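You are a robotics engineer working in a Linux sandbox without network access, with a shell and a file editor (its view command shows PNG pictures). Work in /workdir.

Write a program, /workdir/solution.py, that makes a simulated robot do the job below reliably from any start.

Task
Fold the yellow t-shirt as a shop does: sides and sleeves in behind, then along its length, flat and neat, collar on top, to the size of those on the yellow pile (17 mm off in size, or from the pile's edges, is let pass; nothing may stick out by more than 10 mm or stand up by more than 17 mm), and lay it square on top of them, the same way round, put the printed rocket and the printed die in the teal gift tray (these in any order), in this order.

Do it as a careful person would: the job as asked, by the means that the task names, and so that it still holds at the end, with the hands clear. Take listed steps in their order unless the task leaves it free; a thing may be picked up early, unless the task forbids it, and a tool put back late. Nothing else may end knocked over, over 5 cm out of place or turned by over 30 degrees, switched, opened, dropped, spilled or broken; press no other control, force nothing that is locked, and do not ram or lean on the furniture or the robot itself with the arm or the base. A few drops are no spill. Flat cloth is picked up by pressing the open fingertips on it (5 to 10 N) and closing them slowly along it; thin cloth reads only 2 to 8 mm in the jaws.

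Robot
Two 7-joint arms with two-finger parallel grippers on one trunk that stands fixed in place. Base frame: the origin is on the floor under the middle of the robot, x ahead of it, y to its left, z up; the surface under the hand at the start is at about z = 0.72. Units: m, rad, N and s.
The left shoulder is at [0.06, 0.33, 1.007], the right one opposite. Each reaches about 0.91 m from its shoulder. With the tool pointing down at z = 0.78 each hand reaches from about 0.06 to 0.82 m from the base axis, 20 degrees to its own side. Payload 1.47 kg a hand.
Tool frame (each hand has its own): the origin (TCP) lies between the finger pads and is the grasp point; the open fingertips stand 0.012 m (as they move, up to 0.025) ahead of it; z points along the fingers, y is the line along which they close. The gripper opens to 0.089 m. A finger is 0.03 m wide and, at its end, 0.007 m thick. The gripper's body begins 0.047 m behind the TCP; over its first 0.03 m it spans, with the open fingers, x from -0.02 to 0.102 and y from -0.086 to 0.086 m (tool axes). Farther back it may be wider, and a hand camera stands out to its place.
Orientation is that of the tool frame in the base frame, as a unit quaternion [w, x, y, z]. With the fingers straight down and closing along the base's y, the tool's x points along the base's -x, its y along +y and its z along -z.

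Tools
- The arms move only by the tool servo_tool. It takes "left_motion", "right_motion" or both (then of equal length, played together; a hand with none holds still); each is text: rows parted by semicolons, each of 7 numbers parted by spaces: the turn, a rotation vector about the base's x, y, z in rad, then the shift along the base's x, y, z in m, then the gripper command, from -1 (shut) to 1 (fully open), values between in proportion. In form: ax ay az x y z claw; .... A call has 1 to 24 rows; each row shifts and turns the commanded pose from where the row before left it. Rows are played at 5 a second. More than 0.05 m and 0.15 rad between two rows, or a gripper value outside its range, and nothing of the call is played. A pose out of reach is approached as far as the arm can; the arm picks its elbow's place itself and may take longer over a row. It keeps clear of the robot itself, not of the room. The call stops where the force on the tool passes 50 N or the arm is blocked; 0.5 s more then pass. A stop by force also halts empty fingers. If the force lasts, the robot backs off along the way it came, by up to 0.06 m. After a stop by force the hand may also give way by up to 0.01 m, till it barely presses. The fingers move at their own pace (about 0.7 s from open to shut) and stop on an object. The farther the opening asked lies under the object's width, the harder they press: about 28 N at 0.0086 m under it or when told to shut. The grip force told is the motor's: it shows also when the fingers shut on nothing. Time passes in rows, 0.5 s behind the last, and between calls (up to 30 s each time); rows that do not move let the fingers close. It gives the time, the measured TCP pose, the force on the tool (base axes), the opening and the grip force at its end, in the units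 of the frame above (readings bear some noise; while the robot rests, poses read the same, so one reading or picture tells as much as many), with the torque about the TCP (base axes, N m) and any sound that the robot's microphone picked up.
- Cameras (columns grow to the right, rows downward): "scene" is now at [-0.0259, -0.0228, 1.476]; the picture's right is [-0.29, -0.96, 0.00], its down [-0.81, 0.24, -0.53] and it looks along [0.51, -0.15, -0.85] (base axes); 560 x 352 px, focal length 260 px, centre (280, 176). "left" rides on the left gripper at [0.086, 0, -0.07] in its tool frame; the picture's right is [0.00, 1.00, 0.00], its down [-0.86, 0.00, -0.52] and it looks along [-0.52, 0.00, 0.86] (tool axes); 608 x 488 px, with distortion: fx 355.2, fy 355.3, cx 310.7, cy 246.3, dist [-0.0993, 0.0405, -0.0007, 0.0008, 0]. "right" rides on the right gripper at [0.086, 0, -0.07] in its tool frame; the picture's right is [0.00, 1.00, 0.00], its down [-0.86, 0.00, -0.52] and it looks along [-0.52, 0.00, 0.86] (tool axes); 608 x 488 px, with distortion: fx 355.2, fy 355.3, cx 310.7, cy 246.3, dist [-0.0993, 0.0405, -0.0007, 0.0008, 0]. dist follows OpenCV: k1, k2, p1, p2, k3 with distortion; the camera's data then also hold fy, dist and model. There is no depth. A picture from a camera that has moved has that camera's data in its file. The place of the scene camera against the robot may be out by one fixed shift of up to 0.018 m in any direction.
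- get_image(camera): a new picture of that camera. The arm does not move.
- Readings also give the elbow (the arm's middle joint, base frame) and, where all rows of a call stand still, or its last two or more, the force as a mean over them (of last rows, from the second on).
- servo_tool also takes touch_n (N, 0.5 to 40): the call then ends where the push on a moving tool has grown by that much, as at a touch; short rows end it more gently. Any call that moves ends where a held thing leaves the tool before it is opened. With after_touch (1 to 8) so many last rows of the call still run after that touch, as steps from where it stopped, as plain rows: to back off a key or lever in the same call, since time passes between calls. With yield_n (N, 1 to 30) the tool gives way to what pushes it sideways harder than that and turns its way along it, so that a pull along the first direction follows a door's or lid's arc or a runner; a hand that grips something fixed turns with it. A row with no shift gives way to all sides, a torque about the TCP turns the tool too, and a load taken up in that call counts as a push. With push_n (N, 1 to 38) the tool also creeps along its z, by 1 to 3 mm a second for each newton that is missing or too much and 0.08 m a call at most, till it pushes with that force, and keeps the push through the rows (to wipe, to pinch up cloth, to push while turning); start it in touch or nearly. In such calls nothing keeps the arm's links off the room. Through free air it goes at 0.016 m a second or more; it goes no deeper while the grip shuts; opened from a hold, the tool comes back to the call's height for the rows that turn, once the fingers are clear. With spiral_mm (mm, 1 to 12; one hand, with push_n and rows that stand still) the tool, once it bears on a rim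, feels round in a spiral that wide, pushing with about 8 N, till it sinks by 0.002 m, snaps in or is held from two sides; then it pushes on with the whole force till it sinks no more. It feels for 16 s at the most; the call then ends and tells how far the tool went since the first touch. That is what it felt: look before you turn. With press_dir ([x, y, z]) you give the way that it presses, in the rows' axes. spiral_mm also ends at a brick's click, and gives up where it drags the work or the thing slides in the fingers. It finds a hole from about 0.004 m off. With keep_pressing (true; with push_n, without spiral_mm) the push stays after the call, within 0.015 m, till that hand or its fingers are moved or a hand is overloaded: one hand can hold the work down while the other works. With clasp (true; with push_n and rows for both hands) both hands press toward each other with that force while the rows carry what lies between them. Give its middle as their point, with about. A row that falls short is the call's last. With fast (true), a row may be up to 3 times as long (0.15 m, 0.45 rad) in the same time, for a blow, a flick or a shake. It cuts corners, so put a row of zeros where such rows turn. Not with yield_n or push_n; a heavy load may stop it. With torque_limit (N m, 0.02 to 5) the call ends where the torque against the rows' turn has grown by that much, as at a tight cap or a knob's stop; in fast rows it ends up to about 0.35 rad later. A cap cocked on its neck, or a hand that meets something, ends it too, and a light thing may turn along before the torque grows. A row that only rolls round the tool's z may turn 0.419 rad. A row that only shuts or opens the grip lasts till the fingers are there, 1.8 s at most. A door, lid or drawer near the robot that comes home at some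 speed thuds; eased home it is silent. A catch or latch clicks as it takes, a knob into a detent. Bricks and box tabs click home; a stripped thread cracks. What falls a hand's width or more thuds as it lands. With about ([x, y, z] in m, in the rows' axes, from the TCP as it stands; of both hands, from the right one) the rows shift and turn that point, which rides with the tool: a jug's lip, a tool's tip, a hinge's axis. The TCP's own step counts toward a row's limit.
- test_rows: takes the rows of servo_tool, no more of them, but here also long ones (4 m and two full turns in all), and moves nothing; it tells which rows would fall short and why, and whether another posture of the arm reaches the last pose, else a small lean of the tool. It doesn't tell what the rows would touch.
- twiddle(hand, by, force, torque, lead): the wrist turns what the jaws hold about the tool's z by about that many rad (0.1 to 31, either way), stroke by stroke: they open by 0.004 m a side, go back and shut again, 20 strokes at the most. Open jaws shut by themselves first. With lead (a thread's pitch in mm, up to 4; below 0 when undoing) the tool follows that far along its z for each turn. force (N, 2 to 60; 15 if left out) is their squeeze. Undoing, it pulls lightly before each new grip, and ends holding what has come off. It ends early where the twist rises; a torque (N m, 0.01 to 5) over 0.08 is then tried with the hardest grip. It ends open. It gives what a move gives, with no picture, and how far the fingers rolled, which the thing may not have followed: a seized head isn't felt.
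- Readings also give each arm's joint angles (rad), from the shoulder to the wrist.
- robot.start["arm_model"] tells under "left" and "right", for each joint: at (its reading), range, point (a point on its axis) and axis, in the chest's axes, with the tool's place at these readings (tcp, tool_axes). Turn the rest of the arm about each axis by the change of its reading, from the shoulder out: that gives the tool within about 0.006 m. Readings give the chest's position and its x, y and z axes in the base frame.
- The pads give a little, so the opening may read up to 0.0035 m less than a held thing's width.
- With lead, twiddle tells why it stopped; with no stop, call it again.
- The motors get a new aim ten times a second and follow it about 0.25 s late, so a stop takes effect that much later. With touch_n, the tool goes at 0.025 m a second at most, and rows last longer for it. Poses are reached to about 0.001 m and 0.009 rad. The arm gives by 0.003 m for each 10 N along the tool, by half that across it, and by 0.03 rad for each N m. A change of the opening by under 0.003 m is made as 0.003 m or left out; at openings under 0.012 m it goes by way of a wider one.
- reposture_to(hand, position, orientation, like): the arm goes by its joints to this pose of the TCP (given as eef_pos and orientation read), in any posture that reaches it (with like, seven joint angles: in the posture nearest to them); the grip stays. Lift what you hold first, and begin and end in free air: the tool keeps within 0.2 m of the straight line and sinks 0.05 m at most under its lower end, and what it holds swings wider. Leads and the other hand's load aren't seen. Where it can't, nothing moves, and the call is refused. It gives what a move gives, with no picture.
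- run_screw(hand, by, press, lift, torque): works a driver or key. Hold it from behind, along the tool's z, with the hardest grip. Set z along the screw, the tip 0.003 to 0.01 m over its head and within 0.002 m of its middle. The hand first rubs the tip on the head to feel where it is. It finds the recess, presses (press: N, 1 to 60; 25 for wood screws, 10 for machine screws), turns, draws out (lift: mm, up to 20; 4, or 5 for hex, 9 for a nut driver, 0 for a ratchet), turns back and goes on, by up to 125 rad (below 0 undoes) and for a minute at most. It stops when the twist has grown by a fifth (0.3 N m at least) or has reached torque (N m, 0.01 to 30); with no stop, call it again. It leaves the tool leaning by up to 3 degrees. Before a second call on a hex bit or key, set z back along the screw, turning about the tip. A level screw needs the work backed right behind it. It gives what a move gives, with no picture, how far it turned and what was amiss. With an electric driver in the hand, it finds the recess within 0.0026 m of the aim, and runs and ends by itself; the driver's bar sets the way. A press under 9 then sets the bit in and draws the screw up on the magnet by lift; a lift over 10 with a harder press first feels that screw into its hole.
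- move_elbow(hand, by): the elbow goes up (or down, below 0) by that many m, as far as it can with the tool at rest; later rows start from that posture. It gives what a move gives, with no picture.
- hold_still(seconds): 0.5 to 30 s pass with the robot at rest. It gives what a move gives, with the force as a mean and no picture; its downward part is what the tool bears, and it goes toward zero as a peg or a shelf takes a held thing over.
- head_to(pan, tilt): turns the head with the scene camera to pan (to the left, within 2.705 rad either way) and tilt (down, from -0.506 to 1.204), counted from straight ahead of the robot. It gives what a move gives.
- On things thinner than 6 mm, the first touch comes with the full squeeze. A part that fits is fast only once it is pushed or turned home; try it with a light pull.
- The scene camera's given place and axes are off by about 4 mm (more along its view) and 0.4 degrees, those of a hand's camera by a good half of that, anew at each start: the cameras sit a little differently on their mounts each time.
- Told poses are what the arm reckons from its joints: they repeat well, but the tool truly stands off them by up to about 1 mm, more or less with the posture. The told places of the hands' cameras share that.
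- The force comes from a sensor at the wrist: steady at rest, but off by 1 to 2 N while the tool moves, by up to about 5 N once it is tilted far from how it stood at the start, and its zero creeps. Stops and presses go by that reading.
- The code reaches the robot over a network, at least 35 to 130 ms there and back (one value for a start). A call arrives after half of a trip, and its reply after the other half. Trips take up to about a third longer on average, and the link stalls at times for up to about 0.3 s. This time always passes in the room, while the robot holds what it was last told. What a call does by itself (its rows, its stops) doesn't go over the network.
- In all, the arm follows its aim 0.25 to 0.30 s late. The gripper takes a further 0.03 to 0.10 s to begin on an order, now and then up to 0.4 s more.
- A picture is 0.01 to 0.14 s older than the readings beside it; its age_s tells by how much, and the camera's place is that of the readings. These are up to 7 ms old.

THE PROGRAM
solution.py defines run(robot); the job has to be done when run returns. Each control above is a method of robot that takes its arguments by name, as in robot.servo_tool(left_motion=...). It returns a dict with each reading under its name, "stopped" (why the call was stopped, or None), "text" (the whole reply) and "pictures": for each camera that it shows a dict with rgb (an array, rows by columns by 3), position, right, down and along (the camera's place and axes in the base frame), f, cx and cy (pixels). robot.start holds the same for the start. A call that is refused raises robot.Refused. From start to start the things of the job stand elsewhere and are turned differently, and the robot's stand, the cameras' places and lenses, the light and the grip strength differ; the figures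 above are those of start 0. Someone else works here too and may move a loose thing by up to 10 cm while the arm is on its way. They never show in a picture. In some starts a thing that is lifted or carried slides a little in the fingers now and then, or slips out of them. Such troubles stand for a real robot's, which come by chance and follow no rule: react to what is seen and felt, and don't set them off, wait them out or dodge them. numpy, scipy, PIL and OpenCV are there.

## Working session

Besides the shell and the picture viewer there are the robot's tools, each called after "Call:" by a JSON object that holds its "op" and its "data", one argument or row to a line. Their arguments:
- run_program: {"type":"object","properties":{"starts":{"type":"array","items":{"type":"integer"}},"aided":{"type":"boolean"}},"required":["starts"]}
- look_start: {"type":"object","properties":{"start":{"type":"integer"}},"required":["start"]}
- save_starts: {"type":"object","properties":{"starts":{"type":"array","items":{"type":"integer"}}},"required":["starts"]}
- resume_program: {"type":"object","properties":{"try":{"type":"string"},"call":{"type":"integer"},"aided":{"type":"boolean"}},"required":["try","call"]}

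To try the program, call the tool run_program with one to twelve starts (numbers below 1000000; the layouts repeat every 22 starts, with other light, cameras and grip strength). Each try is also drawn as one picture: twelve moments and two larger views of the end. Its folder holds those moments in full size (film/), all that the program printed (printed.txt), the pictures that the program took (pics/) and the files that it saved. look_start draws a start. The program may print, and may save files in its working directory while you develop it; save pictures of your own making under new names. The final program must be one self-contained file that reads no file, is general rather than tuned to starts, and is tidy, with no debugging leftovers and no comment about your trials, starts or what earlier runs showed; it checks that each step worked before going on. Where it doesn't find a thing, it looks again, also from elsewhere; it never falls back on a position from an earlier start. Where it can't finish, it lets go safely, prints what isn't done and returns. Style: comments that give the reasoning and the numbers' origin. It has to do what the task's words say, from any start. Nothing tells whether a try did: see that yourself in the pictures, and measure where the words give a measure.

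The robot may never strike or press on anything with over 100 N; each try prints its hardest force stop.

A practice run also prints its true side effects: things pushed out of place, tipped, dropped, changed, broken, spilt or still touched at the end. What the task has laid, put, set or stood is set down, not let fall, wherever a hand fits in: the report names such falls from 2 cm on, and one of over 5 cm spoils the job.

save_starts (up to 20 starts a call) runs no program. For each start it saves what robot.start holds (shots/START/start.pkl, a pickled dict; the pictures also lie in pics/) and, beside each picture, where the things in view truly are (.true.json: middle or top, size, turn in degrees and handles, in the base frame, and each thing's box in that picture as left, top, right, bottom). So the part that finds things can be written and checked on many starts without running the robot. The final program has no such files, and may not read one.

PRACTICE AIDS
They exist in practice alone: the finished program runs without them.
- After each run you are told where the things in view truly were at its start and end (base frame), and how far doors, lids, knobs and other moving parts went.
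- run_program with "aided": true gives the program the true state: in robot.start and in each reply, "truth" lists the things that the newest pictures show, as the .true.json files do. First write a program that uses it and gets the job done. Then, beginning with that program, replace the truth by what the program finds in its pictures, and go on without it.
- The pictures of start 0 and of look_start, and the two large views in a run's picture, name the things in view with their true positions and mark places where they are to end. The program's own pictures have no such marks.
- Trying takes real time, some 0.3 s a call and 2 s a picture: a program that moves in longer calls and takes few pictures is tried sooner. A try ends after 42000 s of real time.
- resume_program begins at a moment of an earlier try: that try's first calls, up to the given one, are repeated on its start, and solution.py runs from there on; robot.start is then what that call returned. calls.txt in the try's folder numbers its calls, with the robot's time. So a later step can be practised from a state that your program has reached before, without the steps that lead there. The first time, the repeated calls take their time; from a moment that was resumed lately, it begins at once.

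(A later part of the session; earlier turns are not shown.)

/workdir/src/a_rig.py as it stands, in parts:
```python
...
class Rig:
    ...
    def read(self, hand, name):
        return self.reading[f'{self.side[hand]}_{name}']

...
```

Call:
{"op": "run_program", "data": {
  "starts": [18,22,51,33,19,58,2,26,60,17,25,53],
  "aided": true
}}

```text
start 18: the program ran to its end; ended at 238 s after 113 calls; force stops 0; side effects: od pile was pushed out of place; picture: runs/013_start18/film.png
truly, at the start (base frame, m): yellow t-shirt middle [0.496, -0.15, 0.722], its own corners (two of the hem, then the upper outer ends) [[0.265, 0.017, 0.722], [0.265, -0.316, 0.722], [0.611, -0.402, 0.723], [0.611, 0.103, 0.723]], the middle of its top edge [0.699, -0.15, 0.722], 100% lying open; printed rocket middle [0.262, 0.197, 0.751], turned 175.0 degrees; teal gift tray top [0.453, 0.156, 0.724], turned -103.0 degrees; printed die middle [0.341, 0.052, 0.734], turned -80.0 degrees; teal gift tray middle [0.453, 0.156, 0.735], turned -103.0 degrees
truly, at the end (base frame, m): yellow t-shirt middle [0.416, -0.309, 0.766], its own corners (two of the hem, then the upper outer ends) [[0.487, -0.277, 0.802], [0.495, -0.344, 0.781], [0.456, -0.24, 0.757], [0.452, -0.282, 0.772]], the middle of its top edge [0.478, -0.198, 0.726], 31% lying open; printed rocket middle [0.262, 0.197, 0.751], turned 175.0 degrees; teal gift tray top [0.453, 0.156, 0.724], turned -103.0 degrees; printed die middle [0.341, 0.052, 0.734], turned -80.0 degrees; folded yellow t-shirt middle [0.398, -0.365, 0.751], turned -69.0 degrees; folded yellow t-shirt middle [0.401, -0.366, 0.73], turned -71.0 degrees; teal gift tray middle [0.453, 0.156, 0.735], turned -103.0 degrees
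Not done: no print is seen on top of the pile

start 22: the program ran to its end; ended at 449 s after 222 calls; force stops 0; side effects: none; picture: runs/013_start22/film.png
truly, at the start (base frame, m): yellow t-shirt middle [0.594, -0.193, 0.722], its own corners (two of the hem, then the upper outer ends) [[0.35, -0.046, 0.722], [0.377, -0.377, 0.722], [0.728, -0.436, 0.723], [0.689, 0.067, 0.723]], the middle of its top edge [0.796, -0.177, 0.722], 100% lying open; printed rocket middle [0.399, 0.188, 0.751], turned -85.0 degrees; teal gift tray top [0.536, 0.112, 0.724], turned -99.0 degrees; printed die middle [0.361, 0.057, 0.734], turned -140.0 degrees; teal gift tray middle [0.536, 0.112, 0.735], turned -99.0 degrees
truly, at the end (base frame, m): yellow t-shirt middle [0.531, -0.608, 0.767], its own corners (two of the hem, then the upper outer ends) [[0.574, -0.57, 0.807], [0.554, -0.676, 0.799], [0.574, -0.541, 0.757], [0.581, -0.642, 0.766]], the middle of its top edge [0.616, -0.59, 0.722], 27% lying open; printed rocket middle [0.571, 0.104, 0.755], turned -65.0 degrees; teal gift tray top [0.536, 0.112, 0.724], turned -99.0 degrees; printed die middle [0.504, 0.117, 0.738], turned -99.0 degrees; teal gift tray middle [0.536, 0.112, 0.735], turned -99.0 degrees; folded yellow t-shirt middle [0.466, -0.63, 0.751], turned -90.0 degrees; folded yellow t-shirt middle [0.474, -0.625, 0.73], turned -92.0 degrees

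start 51: the program ran to its end; ended at 258 s after 121 calls; force stops 0; side effects: od pile was pushed out of place; picture: runs/013_start51/film.png
truly, at the start (base frame, m): yellow t-shirt middle [0.626, -0.239, 0.722], its own corners (two of the hem, then the upper outer ends) [[0.401, -0.064, 0.722], [0.389, -0.397, 0.722], [0.731, -0.495, 0.723], [0.75, 0.009, 0.723]], the middle of its top edge [0.829, -0.247, 0.722], 100% lying open; printed rocket middle [0.43, 0.232, 0.751], turned -167.0 degrees; teal gift tray top [0.566, 0.166, 0.724], turned -90.0 degrees; printed die middle [0.397, 0.003, 0.734], turned 22.0 degrees; teal gift tray middle [0.566, 0.166, 0.735], turned -90.0 degrees
truly, at the end (base frame, m): yellow t-shirt middle [0.678, -0.127, 0.732], its own corners (two of the hem, then the upper outer ends) [[0.562, -0.117, 0.726], [0.596, -0.184, 0.727], [0.624, -0.102, 0.734], [0.684, -0.188, 0.729]], the middle of its top edge [0.566, -0.16, 0.722], 28% lying open; printed rocket middle [0.43, 0.232, 0.751], turned -167.0 degrees; teal gift tray top [0.566, 0.166, 0.724], turned -90.0 degrees; printed die middle [0.397, 0.003, 0.734], turned 22.0 degrees; folded yellow t-shirt middle [0.44, -0.365, 0.751], turned -63.0 degrees; folded yellow t-shirt middle [0.448, -0.368, 0.73], turned -64.0 degrees; teal gift tray middle [0.566, 0.166, 0.735], turned -90.0 degrees
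Not done: a pinch took no cloth

start 33: the program ran to its end; ended at 110 s after 60 calls; force stops 0; side effects: od tee is still touched; picture: runs/013_start33/film.png
truly, at the start (base frame, m): yellow t-shirt middle [0.546, -0.2, 0.722], its own corners (two of the hem, then the upper outer ends) [[0.315, -0.033, 0.722], [0.315, -0.366, 0.722], [0.661, -0.452, 0.723], [0.661, 0.053, 0.723]], the middle of its top edge [0.749, -0.2, 0.722], 100% lying open; printed rocket middle [0.312, 0.064, 0.751], turned -137.0 degrees; teal gift tray top [0.603, 0.189, 0.724], turned -111.0 degrees; printed die middle [0.424, 0.038, 0.734], turned 105.0 degrees; teal gift tray middle [0.603, 0.189, 0.735], turned -111.0 degrees
truly, at the end (base frame, m): yellow t-shirt middle [0.392, -0.132, 0.738], its own corners (two of the hem, then the upper outer ends) [[0.368, -0.17, 0.829], [0.429, -0.224, 0.761], [0.347, -0.173, 0.743], [0.443, -0.16, 0.725]], the middle of its top edge [0.416, -0.248, 0.722], 28% lying open; printed rocket middle [0.312, 0.064, 0.751], turned -137.0 degrees; teal gift tray top [0.603, 0.189, 0.724], turned -111.0 degrees; printed die middle [0.424, 0.038, 0.734], turned 105.0 degrees; teal gift tray middle [0.603, 0.189, 0.735], turned -111.0 degrees; folded yellow t-shirt middle [0.629, -0.604, 0.751], turned -118.0 degrees; folded yellow t-shirt middle [0.638, -0.601, 0.73], turned -121.0 degrees
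Not done: an arm cannot get where it is needed

start 19: the program ran to its end; ended at 444 s after 218 calls; force stops 0; side effects: none; picture: runs/013_start19/film.png
truly, at the start (base frame, m): yellow t-shirt middle [0.55, -0.247, 0.722], its own corners (two of the hem, then the upper outer ends) [[0.319, -0.08, 0.722], [0.318, -0.413, 0.722], [0.665, -0.499, 0.723], [0.665, 0.005, 0.723]], the middle of its top edge [0.753, -0.247, 0.722], 100% lying open; printed rocket middle [0.404, 0.224, 0.751], turned -169.0 degrees; teal gift tray top [0.703, 0.107, 0.724], turned -124.0 degrees; printed die middle [0.571, 0.123, 0.734], turned 48.0 degrees; teal gift tray middle [0.703, 0.107, 0.735], turned -124.0 degrees
truly, at the end (base frame, m): printed rocket middle [0.729, 0.093, 0.755], turned 175.0 degrees; teal gift tray top [0.703, 0.107, 0.724], turned -124.0 degrees; printed die middle [0.678, 0.127, 0.738], turned 56.0 degrees; teal gift tray middle [0.703, 0.107, 0.735], turned -124.0 degrees; folded yellow t-shirt middle [0.627, -0.667, 0.751], turned -84.0 degrees; folded yellow t-shirt middle [0.636, -0.66, 0.73], turned -83.0 degrees

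start 58: the program ran to its end; ended at 213 s after 108 calls; force stops 0; side effects: od pile was pushed out of place; picture: runs/013_start58/film.png
truly, at the start (base frame, m): yellow t-shirt middle [0.464, -0.149, 0.722], its own corners (two of the hem, then the upper outer ends) [[0.233, 0.018, 0.722], [0.232, -0.315, 0.722], [0.578, -0.401, 0.723], [0.58, 0.103, 0.723]], the middle of its top edge [0.667, -0.149, 0.722], 100% lying open; printed rocket middle [0.407, 0.195, 0.751], turned -94.0 degrees; teal gift tray top [0.554, 0.191, 0.724], turned -96.0 degrees; printed die middle [0.303, 0.084, 0.734], turned 93.0 degrees; teal gift tray middle [0.554, 0.191, 0.735], turned -96.0 degrees
truly, at the end (base frame, m): yellow t-shirt middle [0.659, -0.11, 0.732], its own corners (two of the hem, then the upper outer ends) [[0.548, -0.052, 0.724], [0.552, -0.135, 0.727], [0.632, -0.052, 0.733], [0.637, -0.164, 0.725]], the middle of its top edge [0.553, -0.092, 0.722], 26% lying open; printed rocket middle [0.407, 0.195, 0.751], turned -94.0 degrees; teal gift tray top [0.554, 0.191, 0.724], turned -96.0 degrees; printed die middle [0.303, 0.084, 0.734], turned 93.0 degrees; folded yellow t-shirt middle [0.4, -0.356, 0.751], turned -80.0 degrees; teal gift tray middle [0.554, 0.191, 0.735], turned -96.0 degrees; folded yellow t-shirt middle [0.41, -0.35, 0.73], turned -81.0 degrees
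Not done: a pinch took no cloth

start 2: the program ran to its end; ended at 157 s after 78 calls; force stops 0; side effects: od pile was pushed out of place; od pile was pushed out of place; od pile is still touched; picture: runs/013_start2/film.png
truly, at the start (base frame, m): yellow t-shirt middle [0.59, 0.104, 0.722], its own corners (two of the hem, then the upper outer ends) [[0.821, -0.063, 0.722], [0.822, 0.27, 0.722], [0.476, 0.356, 0.723], [0.475, -0.148, 0.723]], the middle of its top edge [0.387, 0.104, 0.722], 100% lying open; printed rocket middle [0.675, -0.381, 0.751], turned -133.0 degrees; teal gift tray top [0.494, -0.249, 0.724], turned 72.0 degrees; printed die middle [0.7, -0.171, 0.734], turned 22.0 degrees; teal gift tray middle [0.494, -0.249, 0.735], turned 72.0 degrees
truly, at the end (base frame, m): yellow t-shirt middle [0.595, 0.044, 0.734], its own corners (two of the hem, then the upper outer ends) [[0.497, 0.025, 0.732], [0.492, 0.084, 0.731], [0.544, 0.079, 0.73], [0.558, -0.008, 0.734]], the middle of its top edge [0.49, 0.06, 0.728], 26% lying open; printed rocket middle [0.675, -0.381, 0.751], turned -133.0 degrees; teal gift tray top [0.494, -0.249, 0.724], turned 72.0 degrees; printed die middle [0.7, -0.171, 0.734], turned 22.0 degrees; folded yellow t-shirt middle [0.561, 0.423, 0.73], turned 93.0 degrees; folded yellow t-shirt middle [0.493, 0.433, 0.751], turned 82.0 degrees; teal gift tray middle [0.494, -0.249, 0.735], turned 72.0 degrees
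Not done: an arm cannot get where it is needed

start 26: the program ran to its end; ended at 412 s after 200 calls; force stops 0; side effects: none; picture: runs/013_start26/film.png
truly, at the start (base frame, m): yellow t-shirt middle [0.607, 0.274, 0.722], its own corners (two of the hem, then the upper outer ends) [[0.848, 0.121, 0.722], [0.828, 0.454, 0.722], [0.477, 0.518, 0.723], [0.508, 0.015, 0.723]], the middle of its top edge [0.404, 0.261, 0.722], 100% lying open; printed rocket middle [0.648, -0.04, 0.751], turned 0.0 degrees; teal gift tray top [0.53, -0.119, 0.724], turned 11.0 degrees; printed die middle [0.669, 0.046, 0.734], turned -153.0 degrees; teal gift tray middle [0.53, -0.119, 0.735], turned 11.0 degrees
truly, at the end (base frame, m): yellow t-shirt middle [0.606, 0.718, 0.781], its own corners (two of the hem, then the upper outer ends) [[0.662, 0.671, 0.766], [0.525, 0.713, 0.765], [0.545, 0.748, 0.786], [0.609, 0.696, 0.788]], the middle of its top edge [0.494, 0.697, 0.757], 26% lying open; printed rocket middle [0.535, -0.146, 0.755], turned 71.0 degrees; teal gift tray top [0.53, -0.119, 0.724], turned 11.0 degrees; printed die middle [0.523, -0.088, 0.738], turned -79.0 degrees; teal gift tray middle [0.53, -0.119, 0.735], turned 11.0 degrees

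start 60: the program ran to its end; ended at 157 s after 86 calls; force stops 0; side effects: none; picture: runs/013_start60/film.png
truly, at the start (base frame, m): yellow t-shirt middle [0.679, 0.131, 0.722], its own corners (two of the hem, then the upper outer ends) [[0.914, -0.031, 0.722], [0.907, 0.302, 0.722], [0.559, 0.381, 0.723], [0.569, -0.124, 0.723]], the middle of its top edge [0.476, 0.127, 0.722], 100% lying open; printed rocket middle [0.711, -0.183, 0.751], turned 158.0 degrees; teal gift tray top [0.588, -0.238, 0.724], turned 94.0 degrees; printed die middle [0.744, -0.108, 0.734], turned -54.0 degrees; teal gift tray middle [0.588, -0.238, 0.735], turned 94.0 degrees
truly, at the end (base frame, m): yellow t-shirt middle [0.375, 0.09, 0.733], its own corners (two of the hem, then the upper outer ends) [[0.369, 0.184, 0.727], [0.434, 0.177, 0.734], [0.453, 0.065, 0.731], [0.419, 0.126, 0.741]], the middle of its top edge [0.411, 0.193, 0.733], 27% lying open; teal gift tray top [0.588, -0.238, 0.724], turned 94.0 degrees; teal gift tray middle [0.588, -0.238, 0.735], turned 94.0 degrees
Not done: a pinch took no cloth

start 17: the program ran to its end; ended at 419 s after 192 calls; force stops 0; side effects: none; picture: runs/013_start17/film.png
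truly, at the start (base frame, m): yellow t-shirt middle [0.628, 0.298, 0.722], its own corners (two of the hem, then the upper outer ends) [[0.869, 0.146, 0.722], [0.849, 0.478, 0.722], [0.498, 0.542, 0.723], [0.529, 0.039, 0.723]], the middle of its top edge [0.425, 0.285, 0.722], 100% lying open; printed rocket middle [0.67, -0.054, 0.751], turned -35.0 degrees; teal gift tray top [0.445, -0.041, 0.724], turned 78.0 degrees; printed die middle [0.714, 0.015, 0.734], turned 31.0 degrees; teal gift tray middle [0.445, -0.041, 0.735], turned 78.0 degrees
truly, at the end (base frame, m): yellow t-shirt middle [0.572, 0.686, 0.773], its own corners (two of the hem, then the upper outer ends) [[0.486, 0.642, 0.77], [0.483, 0.715, 0.774], [0.519, 0.732, 0.771], [0.536, 0.706, 0.767]], the middle of its top edge [0.463, 0.684, 0.751], 29% lying open; printed rocket middle [0.415, -0.038, 0.755], turned -76.0 degrees; teal gift tray top [0.445, -0.041, 0.724], turned 78.0 degrees; printed die middle [0.478, -0.049, 0.738], turned -12.0 degrees; teal gift tray middle [0.445, -0.041, 0.735], turned 78.0 degrees; folded yellow t-shirt middle [0.582, 0.691, 0.751], turned 94.0 degrees; folded yellow t-shirt middle [0.572, 0.687, 0.73], turned 94.0 degrees

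start 25: the program ran to its end; ended at 353 s after 178 calls; force stops 0; side effects: none; picture: runs/013_start25/film.png
truly, at the start (base frame, m): yellow t-shirt middle [0.54, 0.139, 0.722], its own corners (two of the hem, then the upper outer ends) [[0.77, -0.03, 0.722], [0.773, 0.303, 0.722], [0.428, 0.392, 0.723], [0.422, -0.112, 0.723]], the middle of its top edge [0.337, 0.141, 0.722], 100% lying open; printed rocket middle [0.793, -0.246, 0.751], turned 92.0 degrees; teal gift tray top [0.579, -0.3, 0.724], turned -163.0 degrees; printed die middle [0.727, -0.092, 0.734], turned -22.0 degrees; teal gift tray middle [0.579, -0.3, 0.735], turned -163.0 degrees
truly, at the end (base frame, m): yellow t-shirt middle [0.742, 0.574, 0.775], its own corners (two of the hem, then the upper outer ends) [[0.633, 0.526, 0.769], [0.642, 0.597, 0.774], [0.747, 0.657, 0.769], [0.698, 0.559, 0.766]], the middle of its top edge [0.633, 0.585, 0.778], 28% lying open; printed rocket middle [0.595, -0.325, 0.755], turned 19.0 degrees; teal gift tray top [0.579, -0.3, 0.724], turned -163.0 degrees; printed die middle [0.572, -0.266, 0.738], turned -73.0 degrees; teal gift tray middle [0.579, -0.3, 0.735], turned -163.0 degrees; folded yellow t-shirt middle [0.738, 0.57, 0.751], turned 87.0 degrees; folded yellow t-shirt middle [0.731, 0.574, 0.73], turned 86.0 degrees

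start 53: the program ran to its end; ended at 324 s after 143 calls; force stops 0; side effects: od pile was pushed out of place; picture: runs/013_start53/film.png
truly, at the start (base frame, m): yellow t-shirt middle [0.574, 0.241, 0.722], its own corners (two of the hem, then the upper outer ends) [[0.795, 0.062, 0.722], [0.815, 0.394, 0.722], [0.474, 0.5, 0.723], [0.445, -0.004, 0.723]], the middle of its top edge [0.371, 0.253, 0.722], 100% lying open; printed rocket middle [0.618, 0.003, 0.751], turned -72.0 degrees; teal gift tray top [0.504, -0.152, 0.724], turned 108.0 degrees; printed die middle [0.676, -0.121, 0.734], turned -53.0 degrees; teal gift tray middle [0.504, -0.152, 0.735], turned 108.0 degrees
truly, at the end (base frame, m): yellow t-shirt middle [0.553, 0.605, 0.756], its own corners (two of the hem, then the upper outer ends) [[0.671, 0.476, 0.725], [0.643, 0.532, 0.731], [0.495, 0.658, 0.764], [0.522, 0.61, 0.769]], the middle of its top edge [0.393, 0.689, 0.749], 46% lying open; printed rocket middle [0.618, 0.003, 0.751], turned -72.0 degrees; teal gift tray top [0.504, -0.152, 0.724], turned 108.0 degrees; printed die middle [0.676, -0.121, 0.734], turned -53.0 degrees; folded yellow t-shirt middle [0.505, 0.642, 0.73], turned 70.0 degrees; teal gift tray middle [0.504, -0.152, 0.735], turned 108.0 degrees
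Not done: the hand finds no room behind the pile
```

```bash
cd /workdir; cat tmp/ov.py; ls runs/013_start22
```

```text
"""ov.py out run start[,start..] key[,key..] size : metric crops centred on the truth shirt centre (or camera), rows = starts"""
import sys,glob,json,cv2,numpy as np,os
exec(open('/workdir/src/a_rig.py').read()+open('/workdir/src/b_vision.py').read())
out,run,starts,keys=sys.argv[1:5]; half=float(sys.argv[5]) if len(sys.argv)>5 else 0.17; px=int(sys.argv[6]) if len(sys.argv)>6 else 340
cols=int(sys.argv[7]) if len(sys.argv)>7 else len(keys.split(','))
tiles=[]
for s in starts.split(','):
    for key in keys.split(','):
        k,_,i=key.partition(':'); fs=sorted(f for f in glob.glob(f'/workdir/runs/{run}_start{s}/p*.json') if k in f)
        try: f=fs[int(i or 0)]
        except IndexError: tiles.append(np.zeros((px,px,3),np.uint8)); continue
        d=json.load(open(f)); m=vec(1,d['mirror'],1)
        shot={a:(np.array(v)*m if a in('position','right','down','along') else v) for a,v in d.items()}
        img=cv2.imread(f[:-5]+'.png'); t=[t for t in d['truth'] or [] if t['name']=='yellow t-shirt']
        c=(np.array(t[0]['centre'])*m) if t else np.array([*shot['position'][:2],0.75])
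        if 'see_pile' in f and c[2]<0.745: c=np.array([*shot['position'][:2],0.755])
        u=np.linspace(half,-half,px); g=np.stack([c[0]+u[:,None]+0*u[None],c[1]+u[None]+0*u[:,None]],-1)
        im=cv2.remap(img,to_pixels(shot,g,c[2]-0.72),None,cv2.INTER_LINEAR)
        im=np.clip(im*(150/max(np.percentile(im,70),1)),0,255).astype(np.uint8)
        cv2.putText(im,f"{s} {os.path.basename(f)[:3]} {k} z{t[0]['top_z'] if t else ''}",(3,13),0,0.45,(0,0,255),1)
        tiles.append(im)
while len(tiles)%cols: tiles.append(np.zeros((px,px,3),np.uint8))
cv2.imwrite(out,np.vstack([np.hstack(tiles[i:i+cols]) for i in range(0,len(tiles),cols)]))
calls.txt
film
film.png
log.txt
p01_shirt_onto_pile.json
p01_shirt_onto_pile.png
p02_shirt_onto_pile.json
p02_shirt_onto_pile.png
p03_shirt_onto_pile.json
p03_shirt_onto_pile.png
p04_shirt_onto_pile.json
p04_shirt_onto_pile.png
p05_shirt_onto_pile-turn_over-take_fold_line-seen_at.json
p05_shirt_onto_pile-turn_over-take_fold_line-seen_at.png
p06_shirt_onto_pile-fold_second_side.json
p06_shirt_onto_pile-fold_second_side.png
p07_shirt_onto_pile-fold_in_length.json
p07_shirt_onto_pile-fold_in_length.png
p08_shirt_onto_pile-fold_in_length.json
p08_shirt_onto_pile-fold_in_length.png
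p09_shirt_onto_pile-fold_in_length.json
p09_shirt_onto_pile-fold_in_length.png
p10_shirt_onto_pile-onto_pile-see_package.json
p10_shirt_onto_pile-onto_pile-see_package.png
p11_shirt_onto_pile-onto_pile-see_pile.json
p11_shirt_onto_pile-onto_pile-see_pile.png
p12_shirt_onto_pile-onto_pile-see_package.json
p12_shirt_onto_pile-onto_pile-see_package.png
p13_shirt_onto_pile-onto_pile-slide_pile-see_pile.json
p13_shirt_onto_pile-onto_pile-slide_pile-see_pile.png
p14_shirt_onto_pile-onto_pile-slide_pile-see_pile.json
p14_shirt_onto_pile-onto_pile-slide_pile-see_pile.png
p15_shirt_onto_pile-onto_pile-slide_pile-see_pile.json
p15_shirt_onto_pile-onto_pile-slide_pile-see_pile.png
p16_shirt_onto_pile-onto_pile-slide_pile-see_pile.json
p16_shirt_onto_pile-onto_pile-slide_pile-see_pile.png
p17_shirt_onto_pile-onto_pile-lay_on_pile.json
p17_shirt_onto_pile-onto_pile-lay_on_pile.png
p18_head.png
p19_shirt_onto_pile-onto_pile-lay_on_pile.json
p19_shirt_onto_pile-onto_pile-lay_on_pile.png
p20_shirt_onto_pile-onto_pile-see_pile.json
p20_shirt_onto_pile-onto_pile-see_pile.png
p21_shirt_onto_pile-onto_pile-side_view.json
p21_shirt_onto_pile-onto_pile-side_view.png
p22_shirt_onto_pile-onto_pile-slide_pile-see_pile.json
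p22_shirt_onto_pile-onto_pile-slide_pile-see_pile.png
p23_shirt_onto_pile-onto_pile-slide_pile-see_pile.json
p23_shirt_onto_pile-onto_pile-slide_pile-see_pile.png
p24_shirt_onto_pile-onto_pile-slide_pile-see_pile.json
p24_shirt_onto_pile-onto_pile-slide_pile-see_pile.png
p25_shirt_onto_pile-onto_pile-slide_pile-see_pile.json
p25_shirt_onto_pile-onto_pile-slide_pile-see_pile.png
p26_shirt_onto_pile-onto_pile-slide_pile-see_pile.json
p26_shirt_onto_pile-onto_pile-slide_pile-see_pile.png
p27_shirt_onto_pile-onto_pile-slide_pile-see_pile.json
p27_shirt_onto_pile-onto_pile-slide_pile-see_pile.png
p28_shirt_onto_pile-onto_pile-slide_pile-see_pile.json
p28_shirt_onto_pile-onto_pile-slide_pile-see_pile.png
p29_shirt_onto_pile-onto_pile-slide_pile-see_pile.json
p29_shirt_onto_pile-onto_pile-slide_pile-see_pile.png
p30_fill_tray-find.json
p30_fill_tray-find.png
p31_fill_tray-find.json
p31_fill_tray-find.png
p32_fill_tray-find.json
p32_fill_tray-find.png
p33_fill_tray-put_in_tray.json
p33_fill_tray-put_in_tray.png
p34_fill_tray-find.json
p34_fill_tray-find.png
p35_fill_tray-find.json
p35_fill_tray-find.png
p36_fill_tray-find.json
p36_fill_tray-find.png
p37_fill_tray-put_in_tray.json
p37_fill_tray-put_in_tray.png
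p38_fill_tray-find.json
p38_fill_tray-find.png
p39_fill_tray-find.json
p39_fill_tray-find.png
p40_fill_tray-find.json
p40_fill_tray-find.png
p41_fill_tray-put_in_tray.json
p41_fill_tray-put_in_tray.png
p42_fill_tray-find.json
p42_fill_tray-find.png
p43_fill_tray-find.json
p43_fill_tray-find.png
p44_fill_tray-find.json
p44_fill_tray-find.png
pics
printed.txt
solution.py
```

View /workdir/runs/013_start22/film.png

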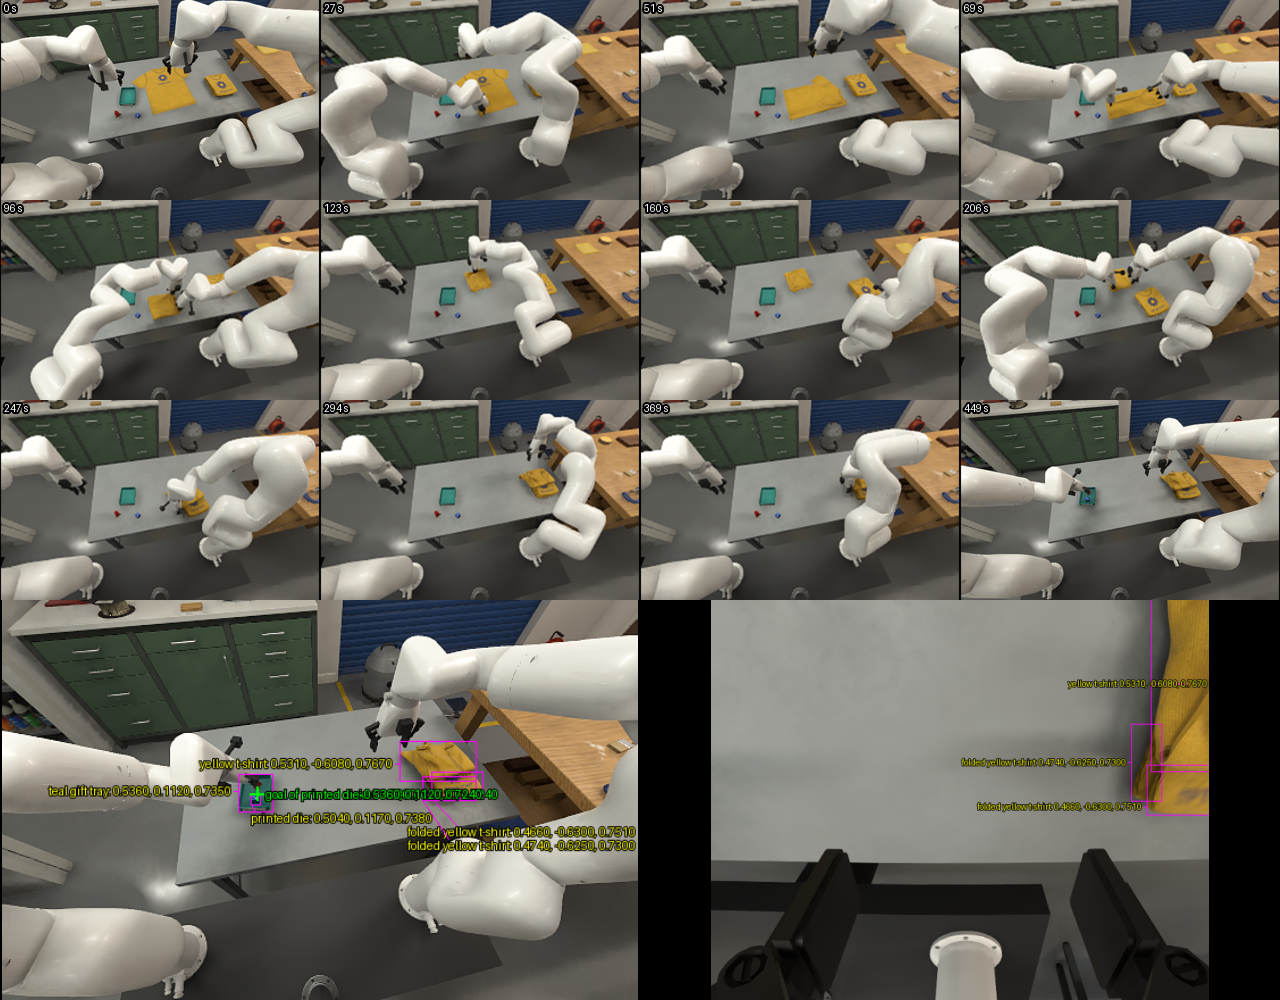

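```bash
cd /workdir && python3 tmp/ov.py tmp/a.png 013 18,22,51,33,19,58 see_package:0,see_package:1,onto_pile-see_pile:1,slide_pile-see_pile:-1 0.17 300 && python3 tmp/ov.py tmp/b.png 013 2,26,60,17,25,53 see_package:0,see_package:1,onto_pile-see_pile:1,slide_pile-see_pile:-1 0.17 300
```

```text
(no output)
```

View /workdir/tmp/a.png

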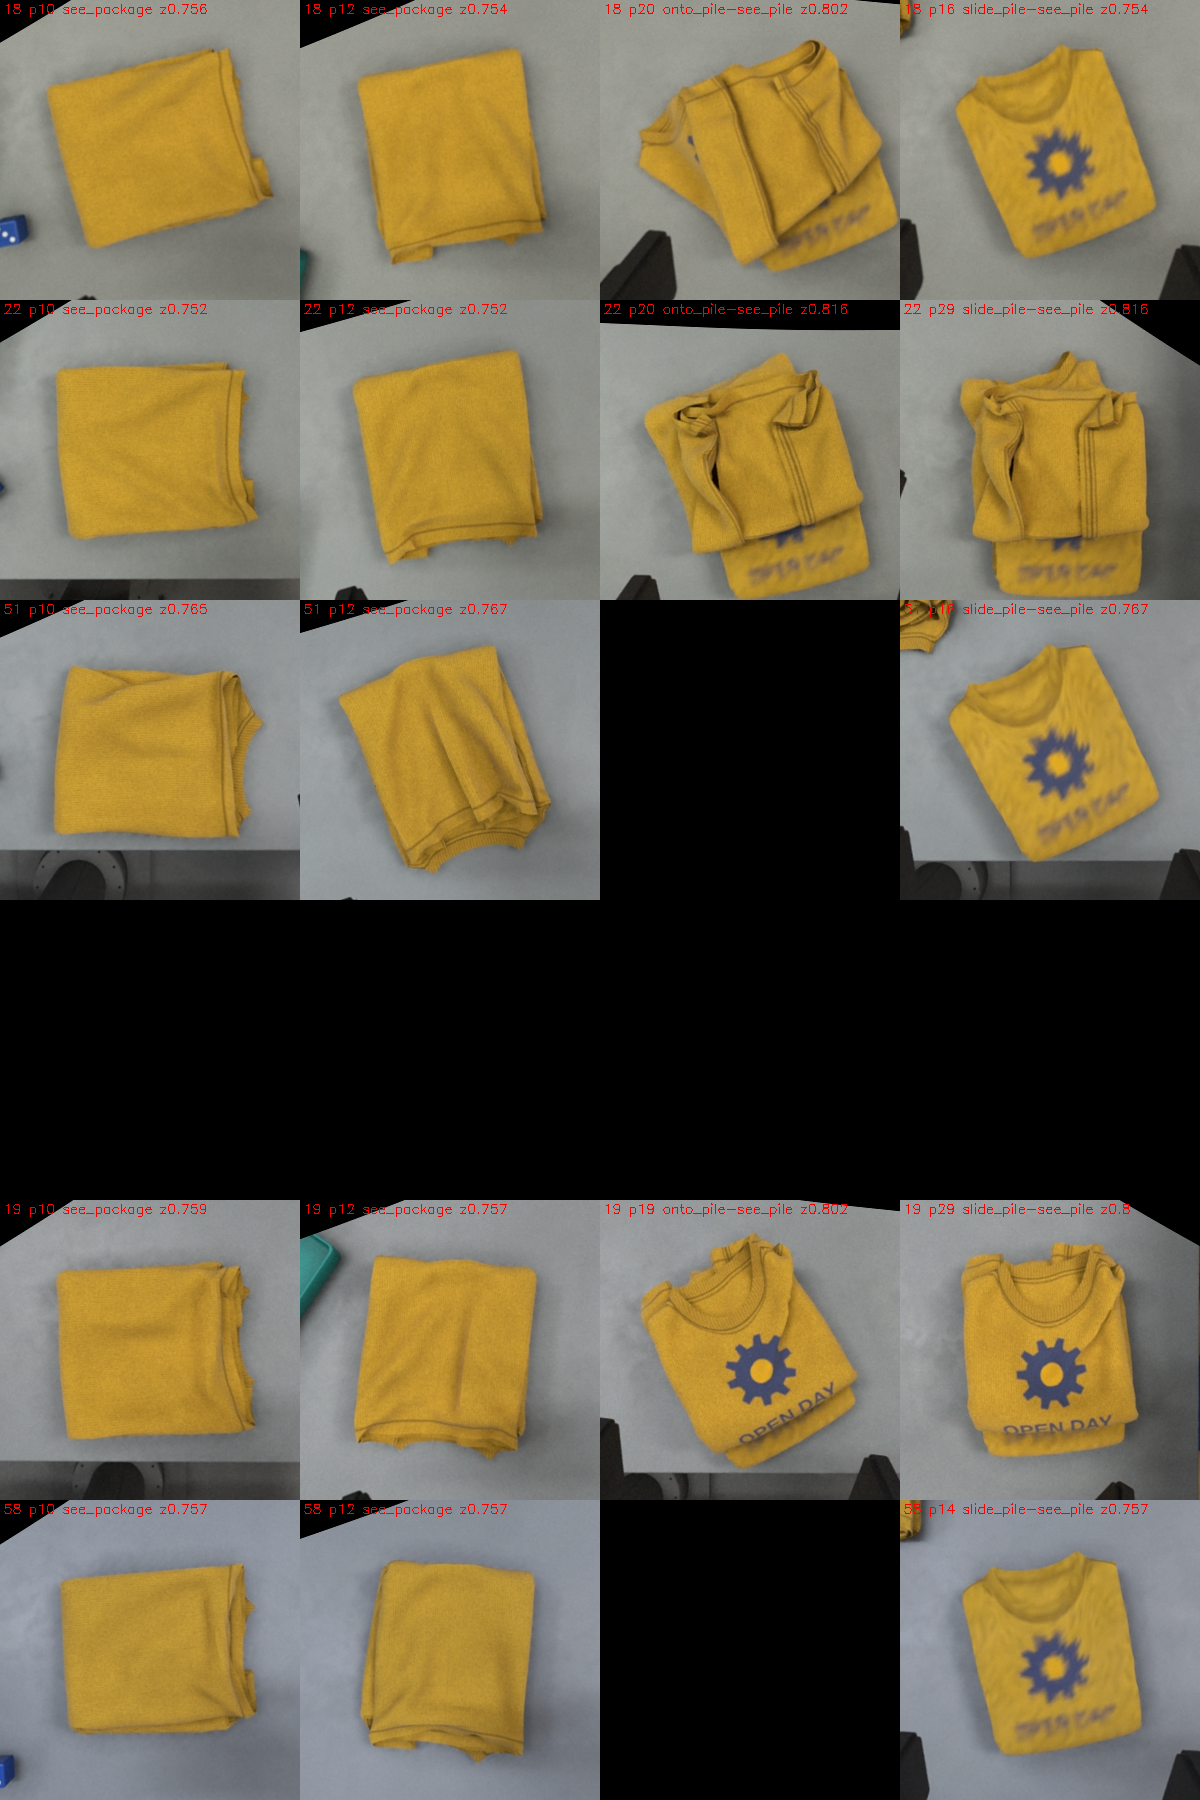

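View /workdir/tmp/b.png

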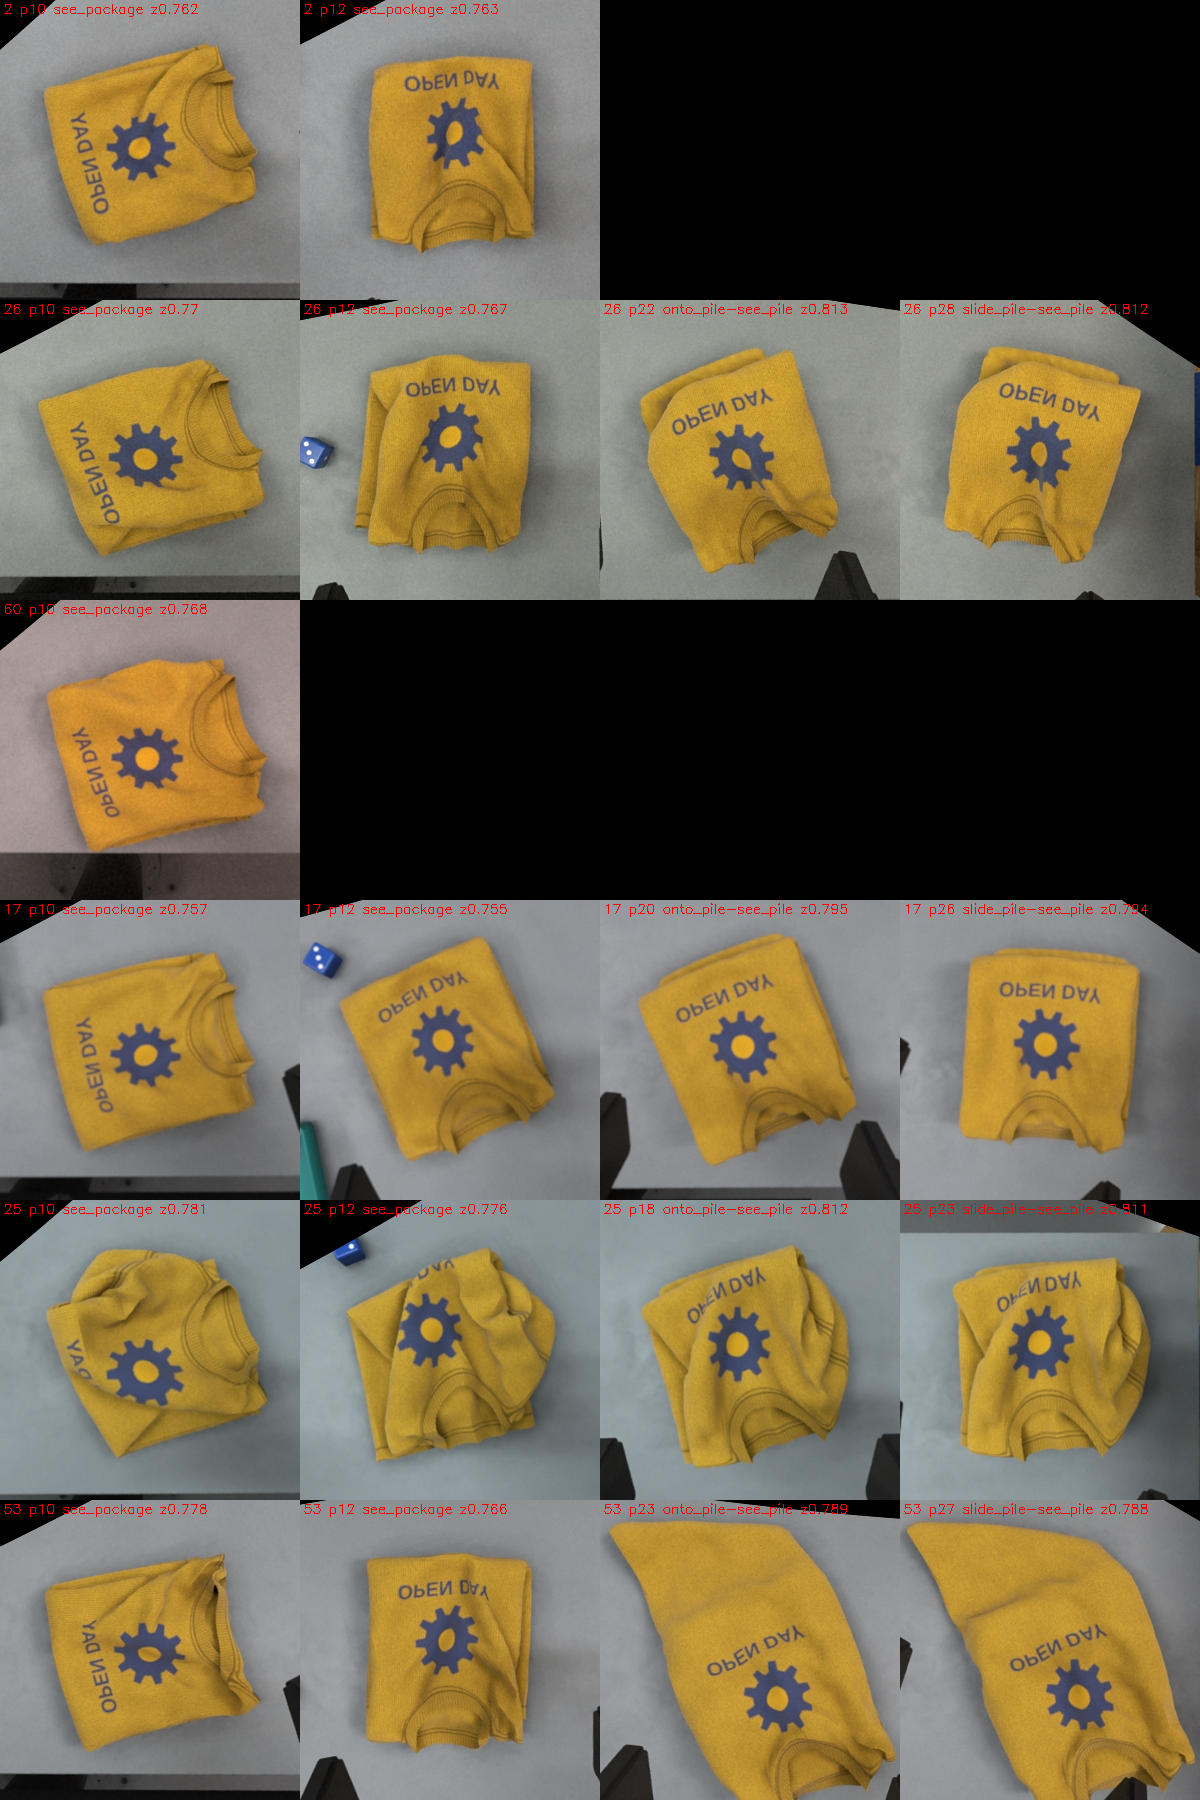

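```bash
cd /workdir && cat > tmp/pin.py <<'EOF'
import sys,re,glob
run=sys.argv[1]
for s in sys.argv[2].split(','):
    L=open(f'/workdir/runs/{run}_start{s}/log.txt').read().split('\n')
    print('==',s)
    i=0; cur=None; acc={}
    order=[]
    for i,l in enumerate(L):
        m=re.match(r'\s*([\d.]+)\s+(\d+) (\S+) n=(\d+)',l)
        if m:
            w=m.group(3).split('.')
            if w[-1] in('pinch','carry'):
                step=[x for x in w if x in('take_fold_line','turn_over','fold_second_side','fold_in_length','swing_round','lay_on_pile')][-1]
                o=[]
                for k in L[i+1:i+3]:
                    mm=re.match(r'\s+([io]) .* o=([\d.e-]+)',k)
                    if mm: o.append('%.1f'%(1000*float(mm.group(2))))
                    else: break
                if not order or order[-1][0]!=step: order.append((step,[]))
                order[-1][1].append((w[-1][0],'/'.join(o)))
    for step,v in order:
        if step in sys.argv[3].split(','): print('  ',step,' '.join(a+b for a,b in v if not (a=='p' and float(b.split('/')[0])>20)))
EOF
python3 tmp/pin.py 013 18,22,51,33,19,58,2,26,60,17,25,53 fold_in_length,swing_round,lay_on_pile
```

```text
== 18
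   fold_in_length p4.1/3.6 p3.6/3.6 c3.6/3.6 c3.6/3.6 c3.6/3.6
   swing_round p6.4 p6.4 c4.8
   lay_on_pile p7.1/7.6 p6.9/6.4 c6.4/6.4 c6.4/6.4 c6.9/6.4
== 22
   fold_in_length p3.6/4.3 p3.6/4.0 c3.6/4.0 c3.6/4.0 c3.6/4.0
   swing_round p5.6 p5.6 c5.3
   lay_on_pile p6.7/4.8 p6.5/4.8 c6.5/4.8 c6.5/4.8 c6.7/4.8
== 51
   fold_in_length p3.6/3.9 p3.6/3.6 c3.6/3.6 c3.6/3.6 c3.6/3.6
   swing_round p4.5 p4.5 c3.9 c3.9
   lay_on_pile p2.7/2.1 p2.7/2.1 p2.7/2.1 p0.0/1.5 p0.0/1.5 p0.0/1.5 p0.0/0.0 p0.0/0.0 p0.0/0.0
== 33
   fold_in_length p3.6/4.0 p3.6/4.0 c3.6/4.0 c3.6/4.0 c3.6/4.0 c3.6/4.0 c3.6/4.0 c3.6/4.0 c3.6/4.0
== 19
   fold_in_length p3.7/4.4 p3.7/4.1 c3.1/3.7 c3.1/3.7 c3.7/3.7
   swing_round p4.4 p4.4 c4.4
   lay_on_pile p6.5/7.1 p6.5/6.8 c5.4/6.5 c5.4/6.5 c5.1/6.5
== 58
   fold_in_length p3.6/4.1 p3.6/4.1 c3.6/4.1 c3.6/4.1 c3.6/3.6
   swing_round p4.8 p4.8 c4.1
   lay_on_pile p0.0/4.8 p0.0/4.8 p0.0/4.8 p2.0/4.1 p2.0/4.1 p2.0/4.1 p2.7/2.4 p2.7/2.4 p2.7/2.4
== 2
   fold_in_length p4.4/5.2 p3.9/3.1 c3.9/3.1 c3.9/3.1 c3.6/3.1
   swing_round p4.7 p4.4 c4.4 c4.4
== 26
   fold_in_length p4.4/4.7 p3.6/4.4 c3.6/4.4 c3.6/4.4 c3.6/4.4
   swing_round p4.7 p4.4 c4.4 c4.4
   lay_on_pile p3.6/4.4 p3.2/4.0 c3.2/4.0 c3.2/4.0
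== 60
   fold_in_length p3.6/4.4 p3.2/4.4 c3.2/4.0 c3.2/4.0 c3.2/4.0
   swing_round p4.4 p4.0 p4.0 p4.0 p4.0 p4.0 p4.0 p4.0 p4.0
== 17
   fold_in_length p6.7/4.5 p4.5/3.5 c4.5/3.5 c4.5/3.5 c4.5/3.5
   swing_round p4.8 p4.5 c4.5 c4.5
   lay_on_pile p6.1/4.8 p5.6/4.8 c4.8/4.8 c4.8/4.8
== 25
   fold_in_length p3.2/4.3 p3.2/3.5 c3.2/3.5 c3.2/3.5 c3.2/3.5
   swing_round p10.0 p9.7 c8.1 c8.1
   lay_on_pile p4.3/2.4 p4.1/2.4 p4.1/2.4 p3.5/3.5 p3.5/3.5 c3.5/3.2 c3.5/3.2
== 53
   fold_in_length p4.9/4.9 p4.3/4.9 c4.3/4.9 c4.3/4.9 c4.3/4.3
   swing_round p5.5 p5.2 c4.9 c4.9
   lay_on_pile p5.2/4.9 p3.5/4.9 c3.5/4.3 c3.5/4.3
```

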